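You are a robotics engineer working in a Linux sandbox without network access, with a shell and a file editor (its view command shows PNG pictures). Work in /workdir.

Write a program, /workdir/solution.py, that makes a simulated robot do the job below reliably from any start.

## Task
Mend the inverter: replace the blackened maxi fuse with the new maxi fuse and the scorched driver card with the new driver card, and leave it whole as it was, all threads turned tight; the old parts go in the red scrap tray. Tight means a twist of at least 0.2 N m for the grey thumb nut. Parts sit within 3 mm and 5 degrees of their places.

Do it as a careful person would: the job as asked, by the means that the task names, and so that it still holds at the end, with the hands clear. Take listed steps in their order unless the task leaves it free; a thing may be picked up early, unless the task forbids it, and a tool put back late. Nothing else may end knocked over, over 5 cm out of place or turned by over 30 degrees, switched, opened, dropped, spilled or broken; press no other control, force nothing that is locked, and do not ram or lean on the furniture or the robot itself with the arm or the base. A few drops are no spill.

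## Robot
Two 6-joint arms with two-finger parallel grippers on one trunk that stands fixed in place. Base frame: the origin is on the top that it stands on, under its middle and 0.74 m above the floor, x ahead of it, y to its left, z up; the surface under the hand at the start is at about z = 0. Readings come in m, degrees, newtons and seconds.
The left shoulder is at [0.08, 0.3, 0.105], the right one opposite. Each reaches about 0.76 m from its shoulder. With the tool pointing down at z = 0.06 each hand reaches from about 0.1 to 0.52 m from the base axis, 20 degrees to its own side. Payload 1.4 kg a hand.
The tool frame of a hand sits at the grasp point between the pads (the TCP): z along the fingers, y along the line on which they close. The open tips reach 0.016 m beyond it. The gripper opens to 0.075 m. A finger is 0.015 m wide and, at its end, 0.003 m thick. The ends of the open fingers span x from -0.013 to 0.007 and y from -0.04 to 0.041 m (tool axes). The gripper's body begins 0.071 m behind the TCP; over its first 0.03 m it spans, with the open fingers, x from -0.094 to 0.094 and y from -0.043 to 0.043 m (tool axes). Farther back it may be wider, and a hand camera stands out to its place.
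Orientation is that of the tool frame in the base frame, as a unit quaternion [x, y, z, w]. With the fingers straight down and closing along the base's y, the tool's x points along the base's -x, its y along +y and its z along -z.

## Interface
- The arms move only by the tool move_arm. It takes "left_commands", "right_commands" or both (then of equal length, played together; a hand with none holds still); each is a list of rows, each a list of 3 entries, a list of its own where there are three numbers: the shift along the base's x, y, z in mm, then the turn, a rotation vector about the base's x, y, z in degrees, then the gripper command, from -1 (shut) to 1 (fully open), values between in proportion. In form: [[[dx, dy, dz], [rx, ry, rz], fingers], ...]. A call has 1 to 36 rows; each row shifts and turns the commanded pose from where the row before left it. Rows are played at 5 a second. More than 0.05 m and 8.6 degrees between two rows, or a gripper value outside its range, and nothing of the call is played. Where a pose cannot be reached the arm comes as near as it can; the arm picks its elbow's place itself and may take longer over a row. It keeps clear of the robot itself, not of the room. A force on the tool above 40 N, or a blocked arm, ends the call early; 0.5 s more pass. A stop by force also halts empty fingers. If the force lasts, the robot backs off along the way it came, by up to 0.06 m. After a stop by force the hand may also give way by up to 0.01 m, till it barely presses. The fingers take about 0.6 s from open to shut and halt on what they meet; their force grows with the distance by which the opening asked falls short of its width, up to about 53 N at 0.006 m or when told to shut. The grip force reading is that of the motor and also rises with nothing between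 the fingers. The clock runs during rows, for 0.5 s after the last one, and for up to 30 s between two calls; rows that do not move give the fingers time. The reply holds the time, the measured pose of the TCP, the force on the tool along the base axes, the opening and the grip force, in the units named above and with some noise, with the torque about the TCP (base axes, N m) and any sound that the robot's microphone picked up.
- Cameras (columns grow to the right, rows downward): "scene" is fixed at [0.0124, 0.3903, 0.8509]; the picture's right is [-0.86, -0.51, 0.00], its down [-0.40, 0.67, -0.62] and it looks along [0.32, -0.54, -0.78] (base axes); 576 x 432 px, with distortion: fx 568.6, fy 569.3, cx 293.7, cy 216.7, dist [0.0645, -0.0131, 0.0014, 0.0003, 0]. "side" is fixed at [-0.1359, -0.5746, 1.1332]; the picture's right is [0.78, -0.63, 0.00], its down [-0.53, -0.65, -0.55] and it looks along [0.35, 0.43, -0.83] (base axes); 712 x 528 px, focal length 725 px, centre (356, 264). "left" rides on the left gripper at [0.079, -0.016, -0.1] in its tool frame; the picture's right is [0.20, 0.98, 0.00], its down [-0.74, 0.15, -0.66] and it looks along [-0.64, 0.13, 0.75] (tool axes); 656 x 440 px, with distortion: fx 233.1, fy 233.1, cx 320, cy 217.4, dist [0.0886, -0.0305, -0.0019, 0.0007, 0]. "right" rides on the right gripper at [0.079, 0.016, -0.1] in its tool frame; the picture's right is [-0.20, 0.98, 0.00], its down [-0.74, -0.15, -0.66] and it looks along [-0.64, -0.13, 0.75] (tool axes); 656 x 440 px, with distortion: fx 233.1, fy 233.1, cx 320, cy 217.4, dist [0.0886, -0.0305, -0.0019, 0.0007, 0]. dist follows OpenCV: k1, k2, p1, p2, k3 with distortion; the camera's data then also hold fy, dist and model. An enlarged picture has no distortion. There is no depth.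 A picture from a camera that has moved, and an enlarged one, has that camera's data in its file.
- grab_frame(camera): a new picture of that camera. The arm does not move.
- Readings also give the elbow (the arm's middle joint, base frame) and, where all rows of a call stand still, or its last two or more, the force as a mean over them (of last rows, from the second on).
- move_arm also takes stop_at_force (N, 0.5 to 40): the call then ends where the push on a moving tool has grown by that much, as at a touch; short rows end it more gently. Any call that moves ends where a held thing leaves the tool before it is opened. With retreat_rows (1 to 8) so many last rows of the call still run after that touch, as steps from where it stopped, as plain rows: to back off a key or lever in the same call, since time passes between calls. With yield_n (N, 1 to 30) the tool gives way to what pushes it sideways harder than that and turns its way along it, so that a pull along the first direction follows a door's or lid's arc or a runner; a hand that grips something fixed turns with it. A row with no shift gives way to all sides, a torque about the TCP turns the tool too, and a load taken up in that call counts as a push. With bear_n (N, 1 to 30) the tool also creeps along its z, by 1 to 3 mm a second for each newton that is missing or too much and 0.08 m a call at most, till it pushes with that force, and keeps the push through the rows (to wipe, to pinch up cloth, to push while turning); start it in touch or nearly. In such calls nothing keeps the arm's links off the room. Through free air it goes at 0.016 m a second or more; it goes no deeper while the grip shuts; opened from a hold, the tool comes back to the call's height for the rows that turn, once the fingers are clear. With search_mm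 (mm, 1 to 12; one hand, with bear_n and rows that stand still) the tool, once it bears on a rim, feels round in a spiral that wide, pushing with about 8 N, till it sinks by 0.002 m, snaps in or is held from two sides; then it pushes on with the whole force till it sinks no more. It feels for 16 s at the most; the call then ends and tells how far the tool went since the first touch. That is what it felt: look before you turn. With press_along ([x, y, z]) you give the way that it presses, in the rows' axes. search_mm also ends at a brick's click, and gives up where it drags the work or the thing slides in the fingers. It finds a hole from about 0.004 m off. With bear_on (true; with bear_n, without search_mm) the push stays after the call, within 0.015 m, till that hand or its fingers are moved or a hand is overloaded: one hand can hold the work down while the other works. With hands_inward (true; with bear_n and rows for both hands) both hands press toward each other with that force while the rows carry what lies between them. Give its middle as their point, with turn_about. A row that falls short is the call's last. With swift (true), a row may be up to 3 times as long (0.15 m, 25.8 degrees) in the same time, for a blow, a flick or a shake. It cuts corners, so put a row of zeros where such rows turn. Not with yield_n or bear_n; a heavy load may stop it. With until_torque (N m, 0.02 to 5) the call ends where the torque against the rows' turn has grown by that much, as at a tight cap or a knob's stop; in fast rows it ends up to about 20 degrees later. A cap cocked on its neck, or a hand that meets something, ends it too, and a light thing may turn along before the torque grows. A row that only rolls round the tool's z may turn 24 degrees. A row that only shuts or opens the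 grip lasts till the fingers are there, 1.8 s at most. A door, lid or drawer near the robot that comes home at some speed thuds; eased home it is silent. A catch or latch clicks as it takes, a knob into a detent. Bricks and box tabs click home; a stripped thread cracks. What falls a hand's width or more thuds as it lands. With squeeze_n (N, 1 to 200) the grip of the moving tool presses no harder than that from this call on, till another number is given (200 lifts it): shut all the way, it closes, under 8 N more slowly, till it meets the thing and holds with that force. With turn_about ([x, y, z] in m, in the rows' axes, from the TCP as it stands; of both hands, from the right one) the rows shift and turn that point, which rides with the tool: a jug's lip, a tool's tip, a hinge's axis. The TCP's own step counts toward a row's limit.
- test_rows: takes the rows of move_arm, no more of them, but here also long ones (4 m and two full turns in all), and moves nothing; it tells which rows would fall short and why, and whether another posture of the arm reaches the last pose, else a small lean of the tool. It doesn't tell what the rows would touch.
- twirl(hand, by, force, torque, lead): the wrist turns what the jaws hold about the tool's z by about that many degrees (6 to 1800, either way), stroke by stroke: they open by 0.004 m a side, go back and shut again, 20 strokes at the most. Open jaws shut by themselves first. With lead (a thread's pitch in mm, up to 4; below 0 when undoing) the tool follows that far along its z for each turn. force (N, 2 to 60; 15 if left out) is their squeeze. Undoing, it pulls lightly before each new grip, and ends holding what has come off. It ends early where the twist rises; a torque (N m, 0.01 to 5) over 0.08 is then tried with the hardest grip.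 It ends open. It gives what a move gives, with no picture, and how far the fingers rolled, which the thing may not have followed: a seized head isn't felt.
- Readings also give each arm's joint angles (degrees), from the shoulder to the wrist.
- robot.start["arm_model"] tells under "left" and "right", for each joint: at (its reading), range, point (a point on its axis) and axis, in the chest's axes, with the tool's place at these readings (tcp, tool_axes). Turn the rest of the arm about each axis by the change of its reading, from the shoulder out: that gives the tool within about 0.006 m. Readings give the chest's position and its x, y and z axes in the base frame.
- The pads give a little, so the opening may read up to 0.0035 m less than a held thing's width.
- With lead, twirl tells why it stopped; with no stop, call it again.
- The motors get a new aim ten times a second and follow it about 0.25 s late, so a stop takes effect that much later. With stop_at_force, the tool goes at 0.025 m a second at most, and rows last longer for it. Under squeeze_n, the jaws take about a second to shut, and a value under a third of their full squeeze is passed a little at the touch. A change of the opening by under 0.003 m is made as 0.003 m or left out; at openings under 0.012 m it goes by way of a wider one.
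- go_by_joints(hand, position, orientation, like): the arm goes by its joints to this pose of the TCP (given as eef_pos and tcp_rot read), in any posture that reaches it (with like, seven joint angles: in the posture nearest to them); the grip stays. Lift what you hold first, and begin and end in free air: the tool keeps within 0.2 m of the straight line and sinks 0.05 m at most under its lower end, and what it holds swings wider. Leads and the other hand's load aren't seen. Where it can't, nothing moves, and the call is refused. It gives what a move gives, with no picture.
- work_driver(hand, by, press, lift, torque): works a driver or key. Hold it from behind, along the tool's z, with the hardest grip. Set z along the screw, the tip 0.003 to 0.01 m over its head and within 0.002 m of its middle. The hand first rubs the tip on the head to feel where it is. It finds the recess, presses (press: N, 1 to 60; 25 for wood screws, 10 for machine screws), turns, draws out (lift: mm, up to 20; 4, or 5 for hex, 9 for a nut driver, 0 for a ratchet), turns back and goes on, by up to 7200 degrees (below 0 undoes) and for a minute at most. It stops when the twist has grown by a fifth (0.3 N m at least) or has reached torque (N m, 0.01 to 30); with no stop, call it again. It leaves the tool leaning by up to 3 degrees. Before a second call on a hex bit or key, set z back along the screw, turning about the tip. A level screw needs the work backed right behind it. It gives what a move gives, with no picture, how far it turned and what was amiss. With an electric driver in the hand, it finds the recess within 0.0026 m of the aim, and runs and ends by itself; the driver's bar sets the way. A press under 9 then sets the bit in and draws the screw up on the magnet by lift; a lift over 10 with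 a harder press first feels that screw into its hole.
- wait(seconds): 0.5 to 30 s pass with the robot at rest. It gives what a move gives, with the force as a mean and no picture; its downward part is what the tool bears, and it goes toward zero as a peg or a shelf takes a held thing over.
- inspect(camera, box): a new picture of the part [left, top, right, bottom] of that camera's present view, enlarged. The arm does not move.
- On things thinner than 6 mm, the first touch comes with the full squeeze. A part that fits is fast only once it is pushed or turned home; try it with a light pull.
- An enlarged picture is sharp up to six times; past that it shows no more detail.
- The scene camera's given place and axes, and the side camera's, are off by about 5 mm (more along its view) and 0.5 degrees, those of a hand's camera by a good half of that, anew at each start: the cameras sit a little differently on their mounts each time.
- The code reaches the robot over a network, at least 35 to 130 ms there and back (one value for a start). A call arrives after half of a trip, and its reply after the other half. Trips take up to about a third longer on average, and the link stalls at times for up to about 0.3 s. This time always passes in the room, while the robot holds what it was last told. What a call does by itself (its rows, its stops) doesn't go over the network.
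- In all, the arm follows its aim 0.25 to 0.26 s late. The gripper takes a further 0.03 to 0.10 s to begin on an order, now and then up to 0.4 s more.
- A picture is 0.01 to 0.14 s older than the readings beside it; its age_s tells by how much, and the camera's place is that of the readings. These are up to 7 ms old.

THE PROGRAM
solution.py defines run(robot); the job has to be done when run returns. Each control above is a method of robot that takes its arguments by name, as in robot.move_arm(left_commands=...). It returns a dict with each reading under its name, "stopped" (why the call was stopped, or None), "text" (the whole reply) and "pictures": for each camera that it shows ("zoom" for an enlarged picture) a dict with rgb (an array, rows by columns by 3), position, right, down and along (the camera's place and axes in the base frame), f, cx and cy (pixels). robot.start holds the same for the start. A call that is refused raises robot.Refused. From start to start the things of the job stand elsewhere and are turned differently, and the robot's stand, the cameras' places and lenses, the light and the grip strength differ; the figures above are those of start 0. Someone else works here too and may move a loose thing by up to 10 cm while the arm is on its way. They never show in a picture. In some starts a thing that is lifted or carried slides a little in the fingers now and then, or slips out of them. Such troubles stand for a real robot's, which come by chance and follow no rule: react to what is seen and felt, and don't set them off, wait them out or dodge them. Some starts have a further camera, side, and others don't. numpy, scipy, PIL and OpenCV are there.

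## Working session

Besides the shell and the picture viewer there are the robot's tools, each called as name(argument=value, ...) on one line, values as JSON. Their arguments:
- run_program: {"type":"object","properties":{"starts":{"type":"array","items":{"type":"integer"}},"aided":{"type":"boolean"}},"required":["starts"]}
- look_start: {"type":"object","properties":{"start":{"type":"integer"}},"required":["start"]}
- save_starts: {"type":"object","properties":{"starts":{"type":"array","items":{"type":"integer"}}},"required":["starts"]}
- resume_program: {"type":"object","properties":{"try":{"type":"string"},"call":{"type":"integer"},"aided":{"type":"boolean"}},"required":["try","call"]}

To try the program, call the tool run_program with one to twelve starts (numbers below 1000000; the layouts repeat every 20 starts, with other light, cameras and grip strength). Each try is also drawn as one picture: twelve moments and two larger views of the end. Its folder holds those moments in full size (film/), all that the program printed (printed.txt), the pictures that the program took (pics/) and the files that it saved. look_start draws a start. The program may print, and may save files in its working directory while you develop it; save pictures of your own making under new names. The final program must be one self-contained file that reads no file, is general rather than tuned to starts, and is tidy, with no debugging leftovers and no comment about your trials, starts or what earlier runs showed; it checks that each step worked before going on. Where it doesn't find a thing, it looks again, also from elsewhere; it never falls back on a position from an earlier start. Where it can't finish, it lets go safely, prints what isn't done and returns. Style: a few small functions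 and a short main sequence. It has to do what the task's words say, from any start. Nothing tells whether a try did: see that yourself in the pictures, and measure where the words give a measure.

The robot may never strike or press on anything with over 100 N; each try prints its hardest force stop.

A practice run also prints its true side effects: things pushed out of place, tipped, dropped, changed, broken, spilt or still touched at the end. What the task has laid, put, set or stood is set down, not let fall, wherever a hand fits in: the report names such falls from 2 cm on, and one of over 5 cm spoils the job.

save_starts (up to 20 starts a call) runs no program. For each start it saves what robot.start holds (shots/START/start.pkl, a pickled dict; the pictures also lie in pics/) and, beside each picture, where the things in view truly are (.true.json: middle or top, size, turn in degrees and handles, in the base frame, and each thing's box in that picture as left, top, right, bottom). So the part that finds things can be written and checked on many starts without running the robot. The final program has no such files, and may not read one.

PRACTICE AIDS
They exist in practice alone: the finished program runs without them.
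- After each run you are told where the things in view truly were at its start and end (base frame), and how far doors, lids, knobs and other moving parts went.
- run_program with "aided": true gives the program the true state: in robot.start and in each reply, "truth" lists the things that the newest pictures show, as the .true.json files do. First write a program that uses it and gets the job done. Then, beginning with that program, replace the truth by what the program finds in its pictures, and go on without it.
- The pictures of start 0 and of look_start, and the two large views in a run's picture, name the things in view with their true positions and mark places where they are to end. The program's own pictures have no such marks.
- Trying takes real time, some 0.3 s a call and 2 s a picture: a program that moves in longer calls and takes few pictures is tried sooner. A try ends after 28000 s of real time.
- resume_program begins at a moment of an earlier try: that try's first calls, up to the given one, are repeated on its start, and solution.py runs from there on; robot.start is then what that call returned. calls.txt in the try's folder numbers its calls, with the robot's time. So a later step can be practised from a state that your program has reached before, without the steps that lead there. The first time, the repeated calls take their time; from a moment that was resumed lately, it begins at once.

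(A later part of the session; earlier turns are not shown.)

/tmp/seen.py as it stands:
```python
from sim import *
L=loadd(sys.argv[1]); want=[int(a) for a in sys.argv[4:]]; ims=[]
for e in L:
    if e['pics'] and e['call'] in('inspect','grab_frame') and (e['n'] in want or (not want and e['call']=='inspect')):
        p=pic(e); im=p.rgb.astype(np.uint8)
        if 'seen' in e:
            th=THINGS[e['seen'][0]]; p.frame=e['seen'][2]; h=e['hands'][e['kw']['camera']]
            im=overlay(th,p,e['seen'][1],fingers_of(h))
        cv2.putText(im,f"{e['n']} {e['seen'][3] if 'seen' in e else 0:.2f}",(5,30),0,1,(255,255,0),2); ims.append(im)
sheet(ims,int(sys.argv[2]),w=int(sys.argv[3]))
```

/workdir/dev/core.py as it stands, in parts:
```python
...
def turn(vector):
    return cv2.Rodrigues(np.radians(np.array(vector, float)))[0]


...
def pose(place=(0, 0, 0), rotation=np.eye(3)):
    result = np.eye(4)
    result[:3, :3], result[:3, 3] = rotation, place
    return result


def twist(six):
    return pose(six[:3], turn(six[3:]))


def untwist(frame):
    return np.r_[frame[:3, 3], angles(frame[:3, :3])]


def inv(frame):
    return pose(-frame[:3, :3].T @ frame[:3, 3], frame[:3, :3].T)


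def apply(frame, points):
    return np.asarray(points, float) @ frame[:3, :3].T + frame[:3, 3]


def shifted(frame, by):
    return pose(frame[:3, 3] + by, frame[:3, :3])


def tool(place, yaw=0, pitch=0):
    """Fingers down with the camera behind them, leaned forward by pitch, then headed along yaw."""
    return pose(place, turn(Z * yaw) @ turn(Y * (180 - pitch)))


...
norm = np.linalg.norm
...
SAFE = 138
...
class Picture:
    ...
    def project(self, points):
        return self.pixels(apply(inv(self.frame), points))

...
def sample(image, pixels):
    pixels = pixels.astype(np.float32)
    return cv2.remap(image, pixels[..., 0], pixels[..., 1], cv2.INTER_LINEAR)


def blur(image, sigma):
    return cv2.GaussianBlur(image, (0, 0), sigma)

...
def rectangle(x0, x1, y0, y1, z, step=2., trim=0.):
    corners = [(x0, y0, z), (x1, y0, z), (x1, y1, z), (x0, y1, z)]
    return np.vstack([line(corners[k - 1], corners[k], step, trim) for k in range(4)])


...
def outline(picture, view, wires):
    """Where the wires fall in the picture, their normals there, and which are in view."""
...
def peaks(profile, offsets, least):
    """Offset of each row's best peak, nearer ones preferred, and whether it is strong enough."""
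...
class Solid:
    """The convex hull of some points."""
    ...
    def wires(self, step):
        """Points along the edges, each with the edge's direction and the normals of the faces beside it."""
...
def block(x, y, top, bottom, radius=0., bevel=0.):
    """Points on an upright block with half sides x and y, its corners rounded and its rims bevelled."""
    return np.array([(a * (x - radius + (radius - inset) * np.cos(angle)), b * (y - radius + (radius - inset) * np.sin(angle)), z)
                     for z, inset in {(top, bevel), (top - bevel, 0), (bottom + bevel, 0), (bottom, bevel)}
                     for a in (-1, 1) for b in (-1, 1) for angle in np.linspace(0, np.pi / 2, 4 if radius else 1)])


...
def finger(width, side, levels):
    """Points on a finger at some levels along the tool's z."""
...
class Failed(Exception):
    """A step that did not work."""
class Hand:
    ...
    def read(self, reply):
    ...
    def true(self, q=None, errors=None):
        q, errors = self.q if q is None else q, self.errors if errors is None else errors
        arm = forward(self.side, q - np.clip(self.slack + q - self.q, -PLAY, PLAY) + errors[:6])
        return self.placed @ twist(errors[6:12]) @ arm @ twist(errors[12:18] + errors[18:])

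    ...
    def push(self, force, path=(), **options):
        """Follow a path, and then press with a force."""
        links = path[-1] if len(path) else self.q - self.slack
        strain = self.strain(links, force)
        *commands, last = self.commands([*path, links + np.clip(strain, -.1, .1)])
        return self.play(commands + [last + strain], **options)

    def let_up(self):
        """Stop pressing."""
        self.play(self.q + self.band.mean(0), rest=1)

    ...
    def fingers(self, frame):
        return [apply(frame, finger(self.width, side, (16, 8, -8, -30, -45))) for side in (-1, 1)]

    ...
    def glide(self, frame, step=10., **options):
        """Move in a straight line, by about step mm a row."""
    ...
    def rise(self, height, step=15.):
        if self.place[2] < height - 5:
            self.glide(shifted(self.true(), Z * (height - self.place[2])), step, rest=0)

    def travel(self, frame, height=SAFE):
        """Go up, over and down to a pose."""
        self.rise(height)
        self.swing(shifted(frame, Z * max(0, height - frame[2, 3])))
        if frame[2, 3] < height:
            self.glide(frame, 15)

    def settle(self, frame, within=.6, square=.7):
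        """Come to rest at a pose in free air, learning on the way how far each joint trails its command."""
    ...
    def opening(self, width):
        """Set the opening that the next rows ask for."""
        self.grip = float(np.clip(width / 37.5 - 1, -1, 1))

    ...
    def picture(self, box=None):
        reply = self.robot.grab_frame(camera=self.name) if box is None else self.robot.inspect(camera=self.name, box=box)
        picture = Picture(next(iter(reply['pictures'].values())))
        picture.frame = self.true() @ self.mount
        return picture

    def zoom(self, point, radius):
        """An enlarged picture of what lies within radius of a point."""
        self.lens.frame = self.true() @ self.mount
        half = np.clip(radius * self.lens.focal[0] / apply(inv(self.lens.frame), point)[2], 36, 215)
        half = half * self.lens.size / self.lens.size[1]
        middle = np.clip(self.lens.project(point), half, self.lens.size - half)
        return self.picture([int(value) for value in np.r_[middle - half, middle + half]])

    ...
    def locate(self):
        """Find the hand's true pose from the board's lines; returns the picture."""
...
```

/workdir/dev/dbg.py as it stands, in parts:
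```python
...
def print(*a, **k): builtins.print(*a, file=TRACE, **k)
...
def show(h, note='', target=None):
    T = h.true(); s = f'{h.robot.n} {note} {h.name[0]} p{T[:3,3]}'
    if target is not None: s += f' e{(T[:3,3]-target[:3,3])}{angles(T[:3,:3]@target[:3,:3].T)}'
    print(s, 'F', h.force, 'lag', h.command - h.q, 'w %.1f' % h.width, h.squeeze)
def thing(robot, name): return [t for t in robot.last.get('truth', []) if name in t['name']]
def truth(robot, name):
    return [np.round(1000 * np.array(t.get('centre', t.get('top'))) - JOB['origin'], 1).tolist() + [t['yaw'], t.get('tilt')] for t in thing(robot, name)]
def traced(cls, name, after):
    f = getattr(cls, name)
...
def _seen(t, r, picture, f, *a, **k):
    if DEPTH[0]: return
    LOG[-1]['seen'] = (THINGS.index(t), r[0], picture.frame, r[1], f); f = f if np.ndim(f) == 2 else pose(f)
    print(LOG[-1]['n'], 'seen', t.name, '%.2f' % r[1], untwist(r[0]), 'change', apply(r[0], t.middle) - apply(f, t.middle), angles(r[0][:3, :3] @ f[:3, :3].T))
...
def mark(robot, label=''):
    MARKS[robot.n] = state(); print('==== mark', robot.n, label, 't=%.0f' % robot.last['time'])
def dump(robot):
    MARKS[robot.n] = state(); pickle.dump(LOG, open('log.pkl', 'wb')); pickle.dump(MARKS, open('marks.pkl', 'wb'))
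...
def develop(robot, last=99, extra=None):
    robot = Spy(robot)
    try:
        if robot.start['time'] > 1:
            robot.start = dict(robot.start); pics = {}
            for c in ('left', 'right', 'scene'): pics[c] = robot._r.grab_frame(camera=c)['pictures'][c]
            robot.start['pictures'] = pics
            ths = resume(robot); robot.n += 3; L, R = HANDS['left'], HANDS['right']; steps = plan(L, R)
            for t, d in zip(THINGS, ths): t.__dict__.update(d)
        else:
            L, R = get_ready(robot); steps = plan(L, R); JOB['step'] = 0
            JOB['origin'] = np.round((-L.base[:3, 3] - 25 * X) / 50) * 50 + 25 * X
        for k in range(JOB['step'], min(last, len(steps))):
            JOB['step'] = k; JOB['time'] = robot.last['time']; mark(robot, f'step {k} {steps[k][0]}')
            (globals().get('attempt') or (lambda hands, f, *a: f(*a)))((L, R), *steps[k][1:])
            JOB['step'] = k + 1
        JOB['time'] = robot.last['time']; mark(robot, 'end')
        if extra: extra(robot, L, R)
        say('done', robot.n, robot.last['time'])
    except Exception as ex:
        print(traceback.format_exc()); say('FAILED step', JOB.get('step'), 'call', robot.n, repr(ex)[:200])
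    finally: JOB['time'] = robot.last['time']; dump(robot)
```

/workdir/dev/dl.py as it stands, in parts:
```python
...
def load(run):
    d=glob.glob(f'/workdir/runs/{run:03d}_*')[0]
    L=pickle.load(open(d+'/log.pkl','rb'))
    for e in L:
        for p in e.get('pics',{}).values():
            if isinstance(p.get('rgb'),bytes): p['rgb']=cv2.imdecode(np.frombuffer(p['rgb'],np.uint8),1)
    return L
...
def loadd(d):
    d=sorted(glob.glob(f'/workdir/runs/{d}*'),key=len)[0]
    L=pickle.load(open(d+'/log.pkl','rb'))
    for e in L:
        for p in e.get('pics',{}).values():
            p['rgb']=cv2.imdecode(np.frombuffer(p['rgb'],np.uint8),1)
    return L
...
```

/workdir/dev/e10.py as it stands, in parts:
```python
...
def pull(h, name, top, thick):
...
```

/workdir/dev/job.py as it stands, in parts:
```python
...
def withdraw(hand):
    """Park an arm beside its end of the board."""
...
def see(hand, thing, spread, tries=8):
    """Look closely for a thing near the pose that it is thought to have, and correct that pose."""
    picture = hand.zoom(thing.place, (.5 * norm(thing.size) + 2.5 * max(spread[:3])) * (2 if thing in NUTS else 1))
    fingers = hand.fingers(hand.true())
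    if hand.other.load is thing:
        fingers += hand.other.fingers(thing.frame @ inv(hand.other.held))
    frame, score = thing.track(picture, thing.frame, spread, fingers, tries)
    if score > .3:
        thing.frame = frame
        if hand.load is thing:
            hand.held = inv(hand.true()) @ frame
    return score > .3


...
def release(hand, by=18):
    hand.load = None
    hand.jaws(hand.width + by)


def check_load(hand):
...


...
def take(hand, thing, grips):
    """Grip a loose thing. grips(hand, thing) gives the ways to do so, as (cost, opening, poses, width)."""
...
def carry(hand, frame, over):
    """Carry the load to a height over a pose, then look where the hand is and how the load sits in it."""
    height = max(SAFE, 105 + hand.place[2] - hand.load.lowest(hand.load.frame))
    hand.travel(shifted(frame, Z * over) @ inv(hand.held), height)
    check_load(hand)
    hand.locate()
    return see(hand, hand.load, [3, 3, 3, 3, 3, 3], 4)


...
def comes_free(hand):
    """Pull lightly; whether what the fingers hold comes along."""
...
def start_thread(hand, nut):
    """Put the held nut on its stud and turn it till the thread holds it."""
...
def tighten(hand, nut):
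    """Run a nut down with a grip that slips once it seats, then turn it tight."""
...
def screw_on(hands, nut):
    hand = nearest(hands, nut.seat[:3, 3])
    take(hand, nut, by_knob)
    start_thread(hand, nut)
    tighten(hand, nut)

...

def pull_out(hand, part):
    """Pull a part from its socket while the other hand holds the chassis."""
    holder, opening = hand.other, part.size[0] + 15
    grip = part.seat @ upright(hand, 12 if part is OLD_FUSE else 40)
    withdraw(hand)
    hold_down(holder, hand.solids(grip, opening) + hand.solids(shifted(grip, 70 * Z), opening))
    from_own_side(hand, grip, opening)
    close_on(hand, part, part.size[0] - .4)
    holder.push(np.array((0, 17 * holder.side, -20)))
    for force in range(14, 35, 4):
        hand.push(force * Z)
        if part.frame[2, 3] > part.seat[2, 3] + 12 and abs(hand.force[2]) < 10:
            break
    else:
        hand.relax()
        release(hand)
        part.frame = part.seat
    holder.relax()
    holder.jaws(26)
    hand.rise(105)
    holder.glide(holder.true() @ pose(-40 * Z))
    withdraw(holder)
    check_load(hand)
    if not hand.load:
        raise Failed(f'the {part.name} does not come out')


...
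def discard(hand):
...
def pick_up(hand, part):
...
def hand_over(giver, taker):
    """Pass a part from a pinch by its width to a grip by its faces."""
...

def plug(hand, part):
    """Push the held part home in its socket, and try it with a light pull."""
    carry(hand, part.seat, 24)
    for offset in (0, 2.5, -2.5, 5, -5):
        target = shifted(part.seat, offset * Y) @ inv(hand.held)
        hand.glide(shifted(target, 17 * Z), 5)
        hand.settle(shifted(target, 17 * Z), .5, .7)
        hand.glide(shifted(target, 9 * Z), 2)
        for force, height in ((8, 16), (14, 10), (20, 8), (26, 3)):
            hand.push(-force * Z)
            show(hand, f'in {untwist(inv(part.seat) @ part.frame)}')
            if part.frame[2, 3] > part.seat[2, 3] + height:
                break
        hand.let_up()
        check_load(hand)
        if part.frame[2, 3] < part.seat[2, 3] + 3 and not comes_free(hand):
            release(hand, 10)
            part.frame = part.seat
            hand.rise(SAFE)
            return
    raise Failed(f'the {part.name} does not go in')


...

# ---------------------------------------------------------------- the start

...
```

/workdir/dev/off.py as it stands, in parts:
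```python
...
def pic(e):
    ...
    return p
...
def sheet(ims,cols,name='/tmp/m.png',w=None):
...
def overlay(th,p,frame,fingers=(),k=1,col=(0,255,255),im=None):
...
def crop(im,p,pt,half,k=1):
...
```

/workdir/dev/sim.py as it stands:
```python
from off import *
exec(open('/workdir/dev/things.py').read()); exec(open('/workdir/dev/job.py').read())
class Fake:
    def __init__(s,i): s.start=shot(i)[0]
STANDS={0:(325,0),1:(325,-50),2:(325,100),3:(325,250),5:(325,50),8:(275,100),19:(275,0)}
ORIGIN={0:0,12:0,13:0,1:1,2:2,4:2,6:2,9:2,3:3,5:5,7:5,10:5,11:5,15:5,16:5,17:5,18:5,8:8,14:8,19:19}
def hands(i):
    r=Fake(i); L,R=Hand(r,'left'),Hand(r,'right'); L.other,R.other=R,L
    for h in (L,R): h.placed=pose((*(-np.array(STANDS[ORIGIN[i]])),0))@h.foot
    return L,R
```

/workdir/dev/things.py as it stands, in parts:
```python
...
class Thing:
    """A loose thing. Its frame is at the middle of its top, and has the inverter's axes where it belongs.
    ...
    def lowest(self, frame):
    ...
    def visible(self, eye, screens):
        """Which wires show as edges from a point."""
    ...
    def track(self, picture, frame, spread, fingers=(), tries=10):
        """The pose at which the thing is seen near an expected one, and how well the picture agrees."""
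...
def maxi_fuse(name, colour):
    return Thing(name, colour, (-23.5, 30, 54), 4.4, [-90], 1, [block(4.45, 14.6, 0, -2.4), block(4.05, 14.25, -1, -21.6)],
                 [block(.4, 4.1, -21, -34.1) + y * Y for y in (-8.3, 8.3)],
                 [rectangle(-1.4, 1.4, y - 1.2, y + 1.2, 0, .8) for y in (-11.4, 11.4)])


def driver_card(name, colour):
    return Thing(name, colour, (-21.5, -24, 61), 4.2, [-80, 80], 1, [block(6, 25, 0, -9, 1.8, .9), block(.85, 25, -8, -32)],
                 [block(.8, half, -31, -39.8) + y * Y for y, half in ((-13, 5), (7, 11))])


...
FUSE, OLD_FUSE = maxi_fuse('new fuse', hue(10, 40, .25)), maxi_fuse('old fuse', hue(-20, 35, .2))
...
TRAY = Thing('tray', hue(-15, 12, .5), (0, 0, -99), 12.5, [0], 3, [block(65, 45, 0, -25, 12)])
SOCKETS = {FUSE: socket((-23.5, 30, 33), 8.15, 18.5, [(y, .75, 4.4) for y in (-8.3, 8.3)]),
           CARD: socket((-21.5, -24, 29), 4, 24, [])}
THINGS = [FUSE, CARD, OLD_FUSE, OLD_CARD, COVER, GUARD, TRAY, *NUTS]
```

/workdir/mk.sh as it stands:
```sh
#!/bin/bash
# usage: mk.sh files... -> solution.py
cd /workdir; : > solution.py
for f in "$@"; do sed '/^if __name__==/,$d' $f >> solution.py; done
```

View /tmp/m.png

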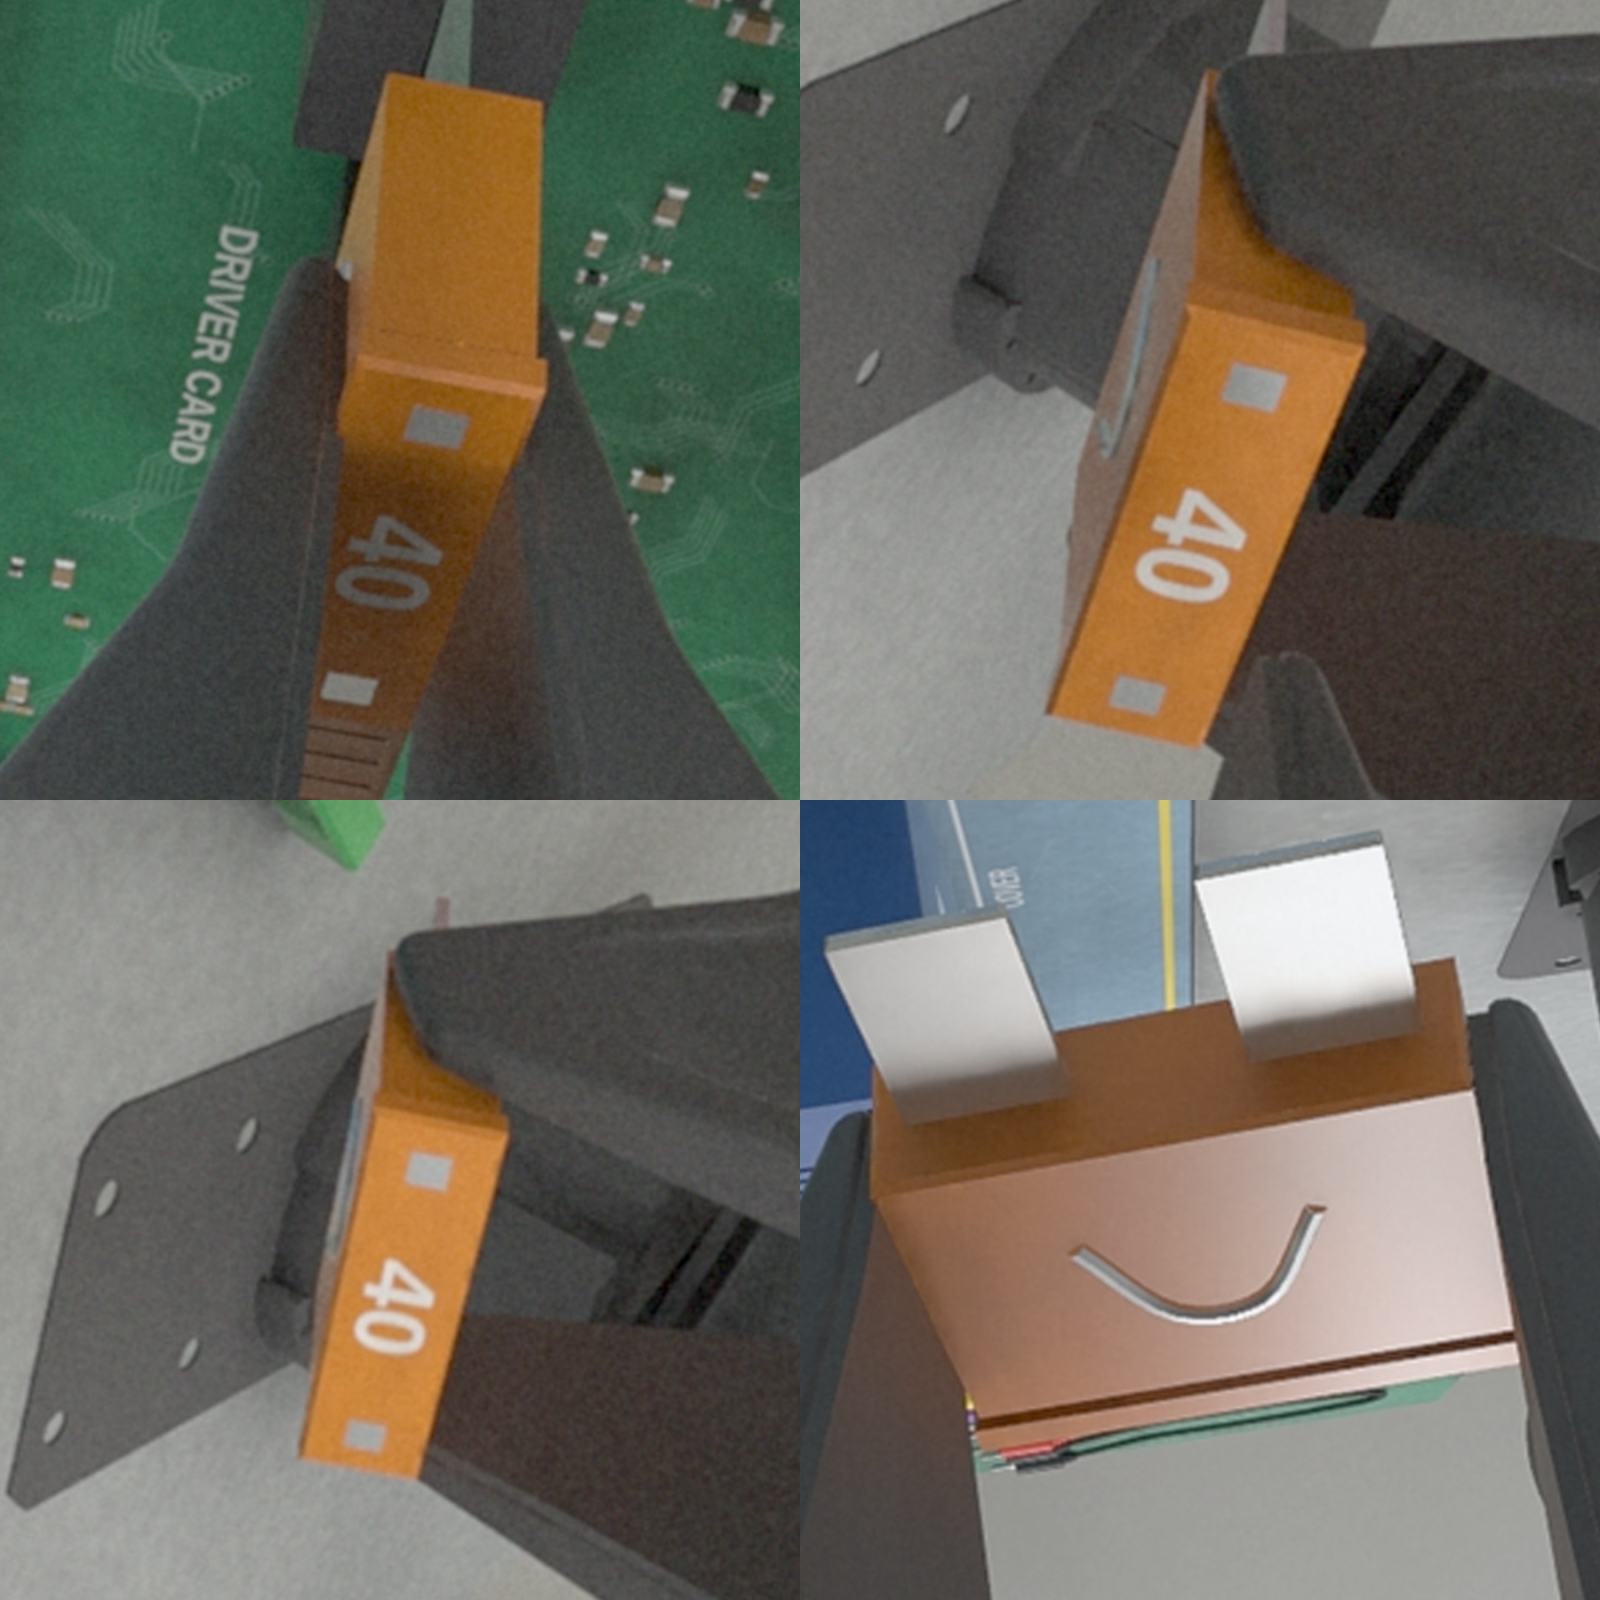

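```bash
cd /workdir; export PYTHONPATH=$PYTHONPATH:/workdir/dev; cat > /tmp/a.py <<'E'
from sim import *
L={e['n']:e for e in loadd('021_start19')}
names='capx caph bodyx bodyy bodyh marky markhx markhy bladey bladehy bladeh'.split()
d=np.array([4.45,2.4,4.2,14.25,21.6,11.4,1.4,1.2,8.3,4.1,34.1])
def model(d):
    cx,ch,bx,by,bh,my,mx,mh,ly,lh,lz=d
    T=Thing('f',FUSE.colour,(-23.5,30,54),4.4,[-90],.7,[block(cx,14.6,0,-ch),block(bx,by,-1,-bh)],[block(.4,lh,-21,-lz)+y*Y for y in(-ly,ly)],[rectangle(-mx,mx,y-mh,y+mh,0,.5) for y in(-my,my)])
    ns=[len(s.wires(.7)) for s in T.body+T.trim]; g=np.r_[np.repeat([0,1,2,2],ns),np.full(len(T.wires)-sum(ns),3)]
    return T,g
def deform(P,g,d0,d):
    P=P.copy(); r=d/d0; s=np.sign(P[:,1])
    P[g==0]*=[r[0],1,r[1]]; P[g==1]*=[r[2],r[3],r[4]]
    m=g==3; P[m,0]*=r[6]; P[m,1]=s[m]*(d[5]+(abs(P[m,1])-d0[5])*r[7])
    m=g==2; P[m,1]=s[m]*(d[8]+(abs(P[m,1])-d0[8])*r[9]); P[m,2]*=r[10]
    return P
V=[]
for n in (548,528,526,521,511,503,490):
    e=L[n]; p=pic(e); p.frame=e['seen'][2]; f=e['seen'][1]; h=e['hands'][e['kw']['camera']]
    fs=[apply(h['true'],finger(h['width']+1.5,s,(16,8,-8,-30,-45))) for s in (-1,1)]
    if n==548:
        away=(f[:3,3]-p.frame[:3,3]); f=pose([-25.92,29.58,83.3],turn([1,.77,.52])); f=shifted(f,away/norm(away)*3.5)
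    V.append([n,p,f,fs,np.log(blur(p.rgb,.8)+30)])
for it,reach in enumerate((5,4,3,3,2,2,2)):
    T,g=model(d); M=[]
    for n,p,f,fs,sm in V:
        view=inv(p.frame)@f; sh=T.visible(inv(view)[:3,3],[Solid(apply(inv(f),q)) for q in fs]); px,nr,seen=outline(p,view,T.wires[sh])
        off=np.arange(-reach,reach+.1,.5); prof=2*np.minimum(norm(np.gradient(sample(sm,px[:,None]+nr[:,None]*off[:,None]),axis=1),axis=2),1)
        o,st=peaks(prof,off,.06); k=seen&st; M.append((T.wires[sh][k,:3],g[sh][k],(px+nr*o[:,None])[k],nr[k]))
    def res(x):
        dd=x[:len(d)]; out=[(dd-d)*2]
        for k,((n,p,f,_,_),(P,gg,fo,nr)) in enumerate(zip(V,M)):
            out.append(((p.project(apply(f@twist(x[len(d)+6*k:][:6]),deform(P,gg,d,dd)))-fo)*nr).sum(1))
        return np.concatenate(out)
    r=least_squares(res,np.r_[d,np.zeros(6*len(V))],loss='cauchy',f_scale=.5)
    for k,v in enumerate(V): v[2]=v[2]@twist(r.x[len(d)+6*k:][:6])
    d=r.x[:len(d)]; print(dict(zip(names,d.round(2))),np.median(abs(r.fun)).round(2),untwist(V[0][2]))
T,g=model(d)
ims=[cv2.resize(crop(overlay(T,p,f,fs,k=3),p,apply(f,(0,0,-14)),480,3),(700,700)) for n,p,f,fs,_ in V[:4]]
sheet(ims,2)
E
python3 /tmp/a.py 2>&1 | sed 's/np.float64//g'
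```

```text
{'capx': (4.48), 'caph': (2.11), 'bodyx': (4.18), 'bodyy': (14.22), 'bodyh': (21.27), 'marky': (11.24), 'markhx': (1.49), 'markhy': (1.27), 'bladey': (8.34), 'bladehy': (4.12), 'bladeh': (33.58)} 0.3 [-25.66  28.58  82.01   1.     0.99   0.57]
{'capx': (4.47), 'caph': (2.01), 'bodyx': (4.16), 'bodyy': (14.18), 'bodyh': (21.19), 'marky': (11.24), 'markhx': (1.48), 'markhy': (1.28), 'bladey': (8.32), 'bladehy': (4.11), 'bladeh': (33.48)} 0.3 [-25.89  28.78  82.17   1.13   0.81  -0.1 ]
{'capx': (4.47), 'caph': (1.97), 'bodyx': (4.17), 'bodyy': (14.17), 'bodyh': (21.19), 'marky': (11.25), 'markhx': (1.47), 'markhy': (1.27), 'bladey': (8.32), 'bladehy': (4.12), 'bladeh': (33.48)} 0.25 [-25.89  28.71  82.09   1.17   0.82  -0.14]
{'capx': (4.46), 'caph': (1.97), 'bodyx': (4.17), 'bodyy': (14.18), 'bodyh': (21.23), 'marky': (11.26), 'markhx': (1.47), 'markhy': (1.28), 'bladey': (8.33), 'bladehy': (4.12), 'bladeh': (33.54)} 0.25 [-25.85  28.57  81.96   1.16   0.83  -0.13]
{'capx': (4.46), 'caph': (1.97), 'bodyx': (4.18), 'bodyy': (14.17), 'bodyh': (21.27), 'marky': (11.26), 'markhx': (1.47), 'markhy': (1.27), 'bladey': (8.33), 'bladehy': (4.12), 'bladeh': (33.58)} 0.21 [-25.82  28.43  81.83   1.16   0.84  -0.14]
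{'capx': (4.46), 'caph': (1.97), 'bodyx': (4.18), 'bodyy': (14.17), 'bodyh': (21.27), 'marky': (11.25), 'markhx': (1.47), 'markhy': (1.27), 'bladey': (8.32), 'bladehy': (4.12), 'bladeh': (33.58)} 0.2 [-25.81  28.38  81.78   1.2    0.85  -0.13]
{'capx': (4.47), 'caph': (1.98), 'bodyx': (4.18), 'bodyy': (14.17), 'bodyh': (21.26), 'marky': (11.26), 'markhx': (1.47), 'markhy': (1.27), 'bladey': (8.32), 'bladehy': (4.12), 'bladeh': (33.57)} 0.2 [-25.82  28.39  81.79   1.19   0.84  -0.15]
```

View /tmp/m.png

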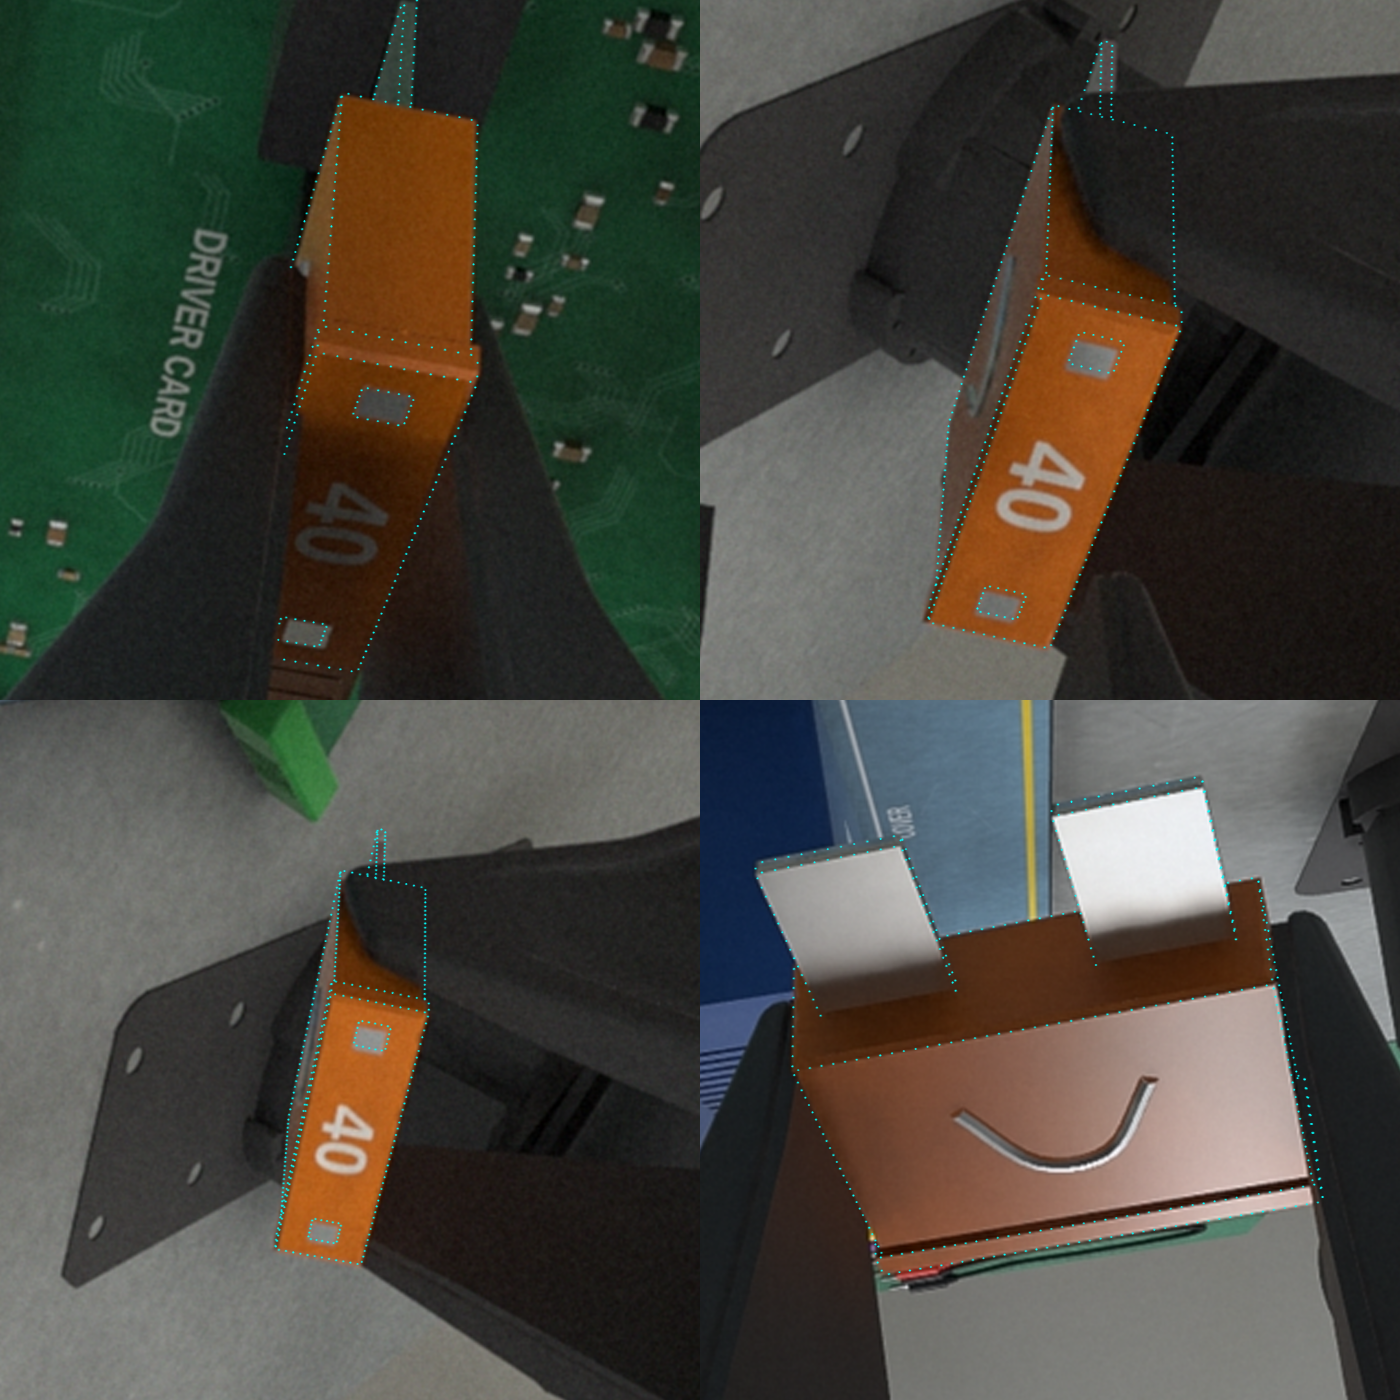

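```bash
cd /workdir; export PYTHONPATH=$PYTHONPATH:/workdir/dev; sed -i "s/bladehy bladeh'.split()/bladehy bladeh markz'.split()/; s/8.3,4.1,34.1\])/8.3,4.1,33.6,.4])/; s/ly,lh,lz=d/ly,lh,lz,mz=d/; s/y-mh,y+mh,0,.5)/y-mh,y+mh,mz,.5)/; s/m=g==3; P\[m,0\]\*=r\[6\];/m=g==3; P[m,2]=d[11]; P[m,0]*=r[6];/; s/4.45,2.4,4.2,14.25,21.6,11.4/4.45,2.0,4.2,14.2,21.3,11.3/" /tmp/a.py; python3 /tmp/a.py 2>&1 | sed 's/np.float64//g' | tail -2
cat > /tmp/b.py <<'E'
from sim import *
ims=[]
for r in (20,21,22,26,28,29):
    L=loadd(f'015_start{r}')
    for e in L:
        if e['call']=='inspect' and 'card' in e['tag']:
            p=pic(e); ims.append(np.clip(255*(p.rgb/255)**.7,0,255).astype(np.uint8)); cv2.putText(ims[-1],f"{r} {e['n']}",(5,30),0,1,(255,255,0),2)
print(len(ims)); sheet(ims[:12],3,w=600)
E
python3 /tmp/b.py
```

```text
{'capx': (4.49), 'caph': (2.0), 'bodyx': (4.17), 'bodyy': (14.24), 'bodyh': (21.44), 'marky': (11.12), 'markhx': (1.45), 'markhy': (1.27), 'bladey': (8.35), 'bladehy': (4.13), 'bladeh': (33.85), 'markz': (0.62)} 0.18 [-25.75  28.1   81.32   2.     0.81   0.18]
{'capx': (4.49), 'caph': (2.0), 'bodyx': (4.17), 'bodyy': (14.24), 'bodyh': (21.45), 'marky': (11.12), 'markhx': (1.44), 'markhy': (1.27), 'bladey': (8.34), 'bladehy': (4.13), 'bladeh': (33.86), 'markz': (0.62)} 0.18 [-25.74  28.09  81.3    1.97   0.81   0.18]
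12
```

View /tmp/m.png

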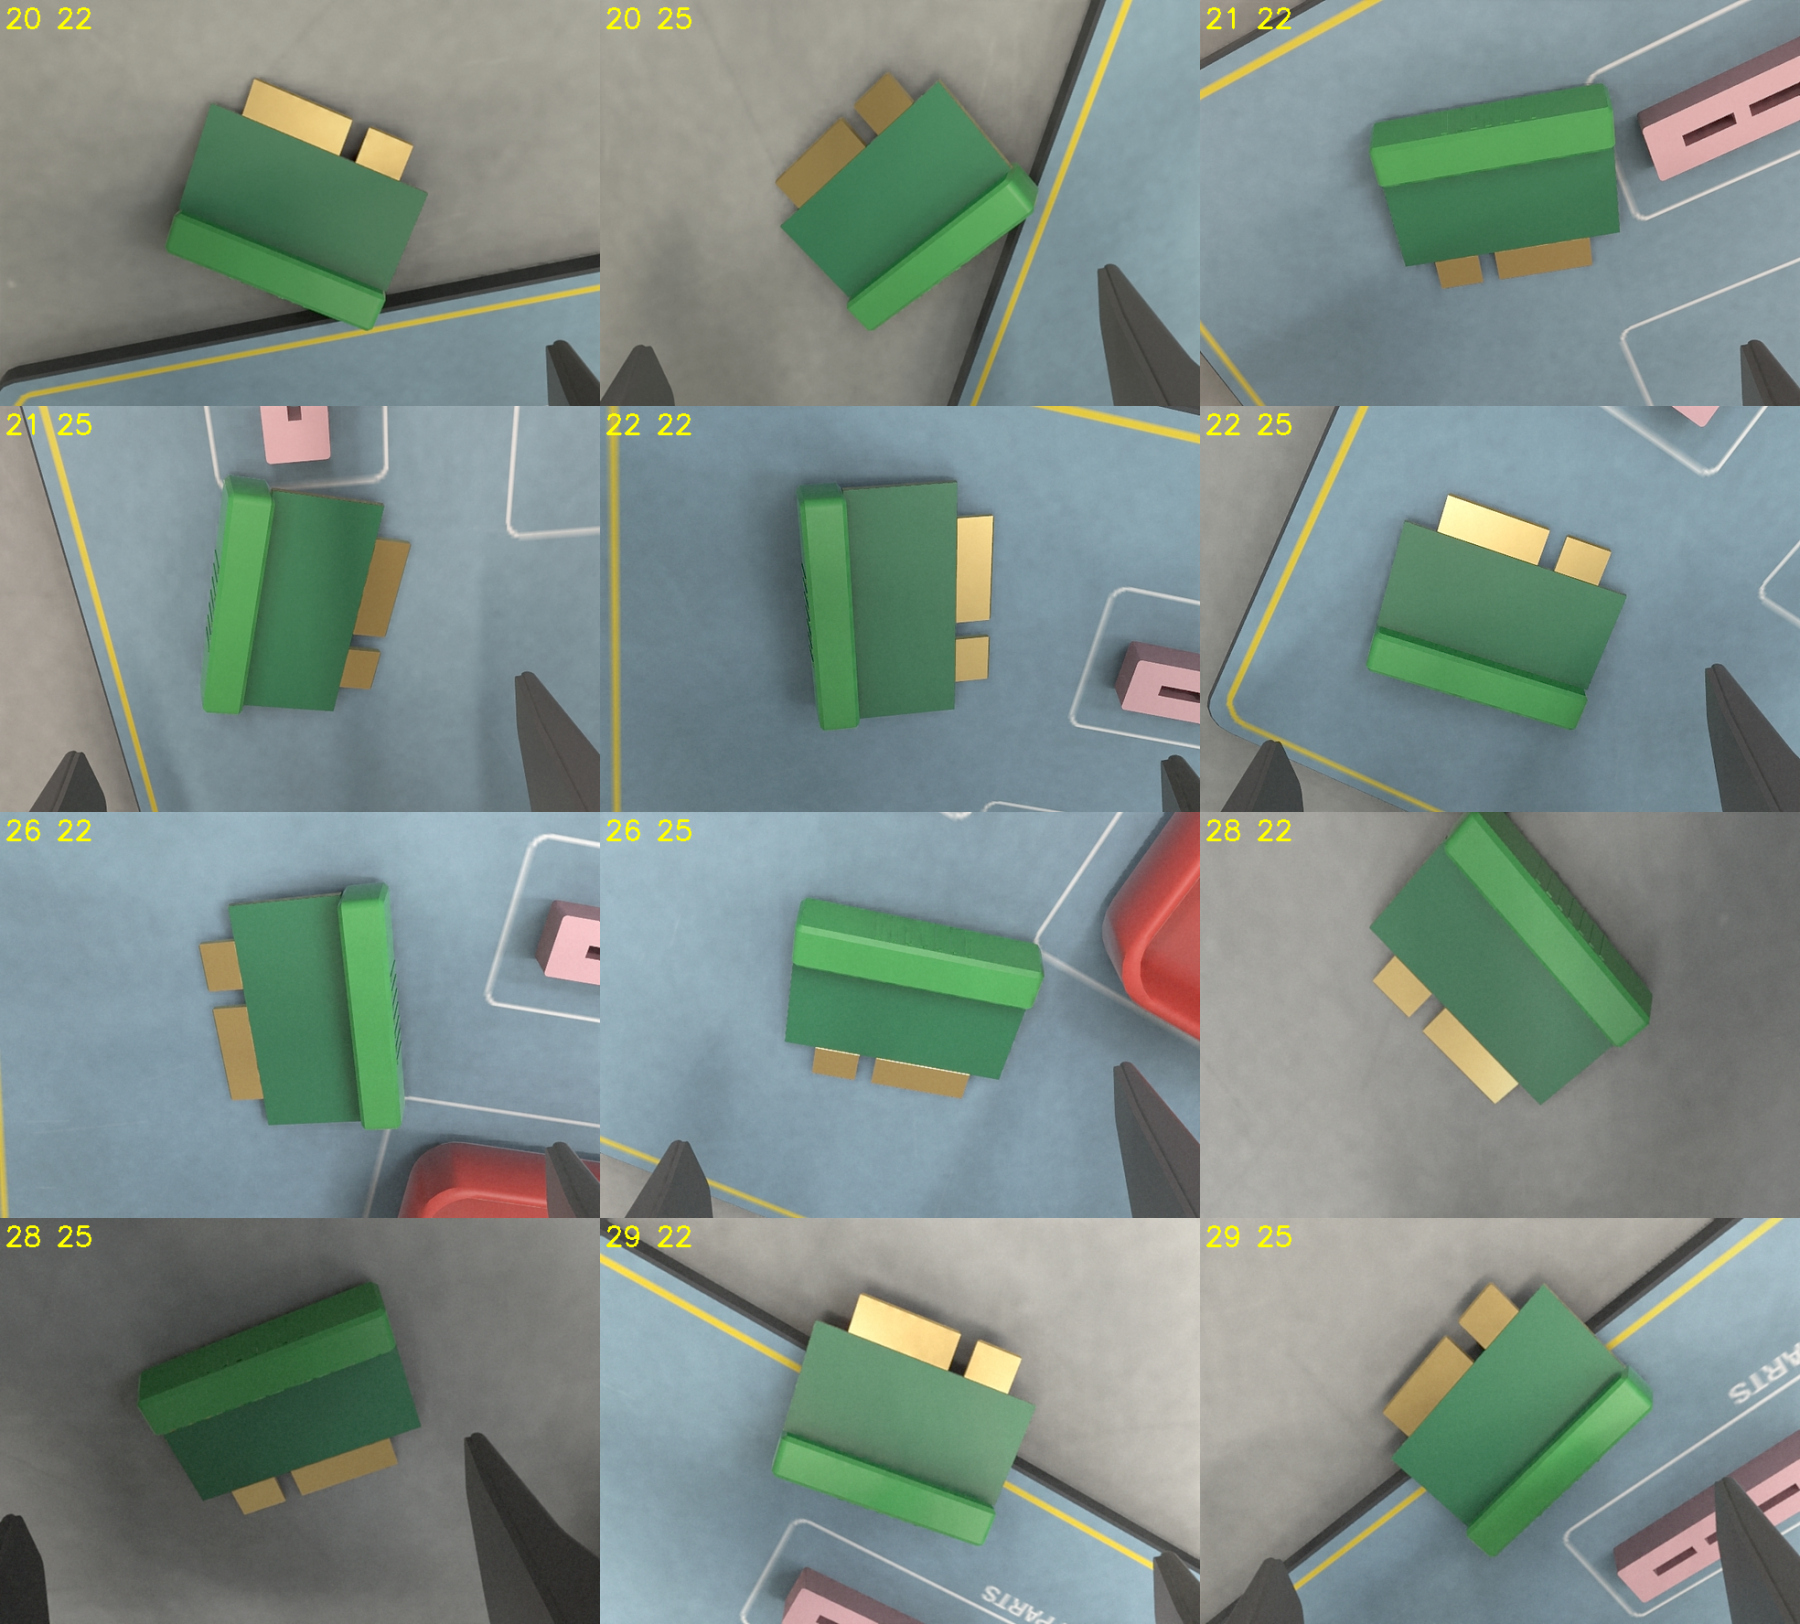

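```bash
cd /workdir; export PYTHONPATH=$PYTHONPATH:/workdir/dev; python3 - <<'E'
s=open('dev/things.py').read()
a=s.index("    return Thing(name, colour, (-23.5, 30, 54)"); b=s.index("def driver_card")
s=s[:a]+'''    return Thing(name, colour, (-23.5, 30, 54), 4.4, [-90], 1, [block(4.48, 14.6, 0, -2), block(4.17, 14.24, -1, -21.45)],
                 [block(.4, 4.13, -21, -33.85) + y * Y for y in (-8.34, 8.34)],
                 [rectangle(-1.45, 1.45, y - 1.27, y + 1.27, .6, .6) for y in (-11.12, 11.12)])


'''+s[b:]
s=s.replace("socket((-23.5, 30, 33)","socket((-23.5, 30, 32.7)")
open('dev/things.py','w').write(s)

s=open('dev/job.py').read()
s=s.replace('''    fingers = hand.fingers(hand.true())
    if hand.other.load is thing:
        fingers += hand.other.fingers(thing.frame @ inv(hand.other.held))
    frame, score = thing.track(picture, thing.frame, spread, fingers, tries)''','''    screens = hand.fingers(hand.true())
    if hand.other.load is thing:
        screens += hand.other.fingers(thing.frame @ inv(hand.other.held))
    if hand.load not in (None, thing):
        screens += [apply(hand.load.frame, solid.points) for solid in hand.load.body + hand.load.trim]
    frame, score = thing.track(picture, thing.frame, spread, screens, tries)''')
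s=s.replace("return see(hand, hand.load, [3, 3, 3, 3, 3, 3], 4)","return see(hand, hand.load, [3, 3, 3, 3, 3, 3])")
a=s.index("def plug("); b=s.index("# ---------------------------------------------------------------- the start")
s=s[:a]+'''def over_socket(hand, part, offset):
    """Bring the held part's tip onto the mouth of its socket; returns the pose that it has when it is home."""
    socket = SOCKETS[part]
    depth = socket.seat[2, 3] - part.lowest(part.seat)
    hand.glide(shifted(part.seat, Z * (depth + 7)) @ inv(hand.held), 5)
    see(hand, socket, [2, 2, .4, .3, .3, 1], 0)
    home = socket.frame @ inv(socket.seat) @ part.seat
    target = shifted(home, offset) @ inv(hand.held)
    hand.settle(shifted(target, Z * (depth + 7)), .5, .8)
    hand.glide(shifted(target, Z * depth), 2)
    return home


def plug(hand, part):
    """Push the held part home in its socket, and try it with a light pull."""
    socket = SOCKETS[part]
    carry(hand, part.seat, 24)
    for offset in ((0, 0, 0), (0, 0, 0), (0, 2, 0), (0, -2, 0), (1.5, 0, 0), (-1.5, 0, 0), (0, 4, 0), (0, -4, 0)):
        home = over_socket(hand, part, offset)
        show(hand, f'at {untwist(inv(home) @ part.frame)} {truth(hand.robot, part.name[4:])}')
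        for force in (6, 11, 16, 21, 26):
            hand.push(-force * Z)
            show(hand, f'in {untwist(inv(home) @ part.frame)} {truth(hand.robot, part.name[4:])}')
            sunk = socket.frame[2, 3] - part.lowest(part.frame)
            if part.frame[2, 3] < home[2, 3] + 1.5 and force > 16 or sunk < 2.5 and force > 6:
                break
        hand.let_up()
        check_load(hand)
        see(hand, part, [2, 2, 2, 2, 1, 1])
        if part.frame[2, 3] < home[2, 3] + 2.5 and not comes_free(hand):
            release(hand, 10)
            part.frame = part.seat
            hand.rise(SAFE)
            return
        ray, sunk = apply(part.frame, -30 * Z) - (hand.true() @ hand.mount)[:3, 3], socket.frame[2, 3] - part.lowest(part.frame)
        if abs(sunk) < 3:
            hand.held = inv(hand.true()) @ shifted(part.frame, ray * sunk / ray[2])
    raise Failed(f'the {part.name} does not go in')


def fit_new(left, right, part):
    if left.load is not part:
        withdraw(left)
        pick_up(right, part)
        hand_over(right, left)
    plug(left, part)

'''+s[b:]
s=s.replace('''    pull_out(hand, part)
    discard(hand)''','''    if part.seated:
        pull_out(hand, part)
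    discard(hand)''')
s=s.replace('''    take(hand, nut, by_knob)
    start_thread(hand, nut)
    tighten(hand, nut)''','''    if norm((nut.place - nut.seat[:3, 3])[:2]) > 8 or hand.load:
        take(hand, nut, by_knob)
        start_thread(hand, nut)
    tighten(hand, nut)''')
open('dev/job.py','w').write(s)

s=open('dev/dbg.py').read()
s=s.replace("(THINGS.index(t), r[0], picture.frame","((THINGS + list(SOCKETS.values())).index(t), r[0], picture.frame")
s=s.replace("def dump(robot):",'''def marked(name):
    f = globals()[name]
    def g(h, *a):
        JOB['time'] = h.robot.last['time']; mark(h.robot, name); return f(h, *a)
    globals()[name] = g
for _n in ('plug', 'hand_over', 'discard', 'start_thread', 'tighten'): marked(_n)
def dump(robot):''')
s=s.replace("for t, d in zip(THINGS, ths): t.__dict__.update(d)","for t, d in zip(THINGS, ths): t.frame = d['frame']")
s=s.replace("def truth(robot, name):\n    return [","def truth(robot, name):\n    name = {'fuse': 'new maxi', 'card': 'new driver'}.get(name, name)\n    return [")
open('dev/dbg.py','w').write(s)
s=open('/tmp/seen.py').read().replace("th=THINGS[","th=(THINGS+list(SOCKETS.values()))[");open('/tmp/seen.py','w').write(s)
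E
cp /tmp/seen.py dev/seen.py
cat > dev/r.py <<'E'
def extra(robot, L, R):
    withdraw(R)
    for p, yaw, pitch in (((-20, -20, 110), -90, 0), ((-30, -20, 100), 0, 20)):
        L.opening(75); L.travel(tool(p, yaw, pitch)); L.locate(); L.zoom(np.array((-21.5, -24, 30)), 40)
    withdraw(L)
def run(robot): develop(robot, 10, extra)
E
./mk.sh dev/core.py dev/things.py dev/job.py dev/dbg.py dev/r.py; python3 -c "import solution"; rm -f trace.txt; grep -n " 75[0-9]\.\| 75[0-9] " runs/021_start19/calls.txt | head; sed -n 1,3p runs/021_start19/calls.txt; grep -c . runs/021_start19/calls.txt
```

```text
479:479 751.1 s move_arm
480:480 753.1 s move_arm
481:481 754.2 s move_arm
482:482 756.2 s move_arm
483:483 756.3 s grab_frame
484:484 756.5 s inspect
485:485 757.8 s move_arm
1 2.1 s move_arm
2 2.9 s move_arm
3 3.0 s inspect
596
```

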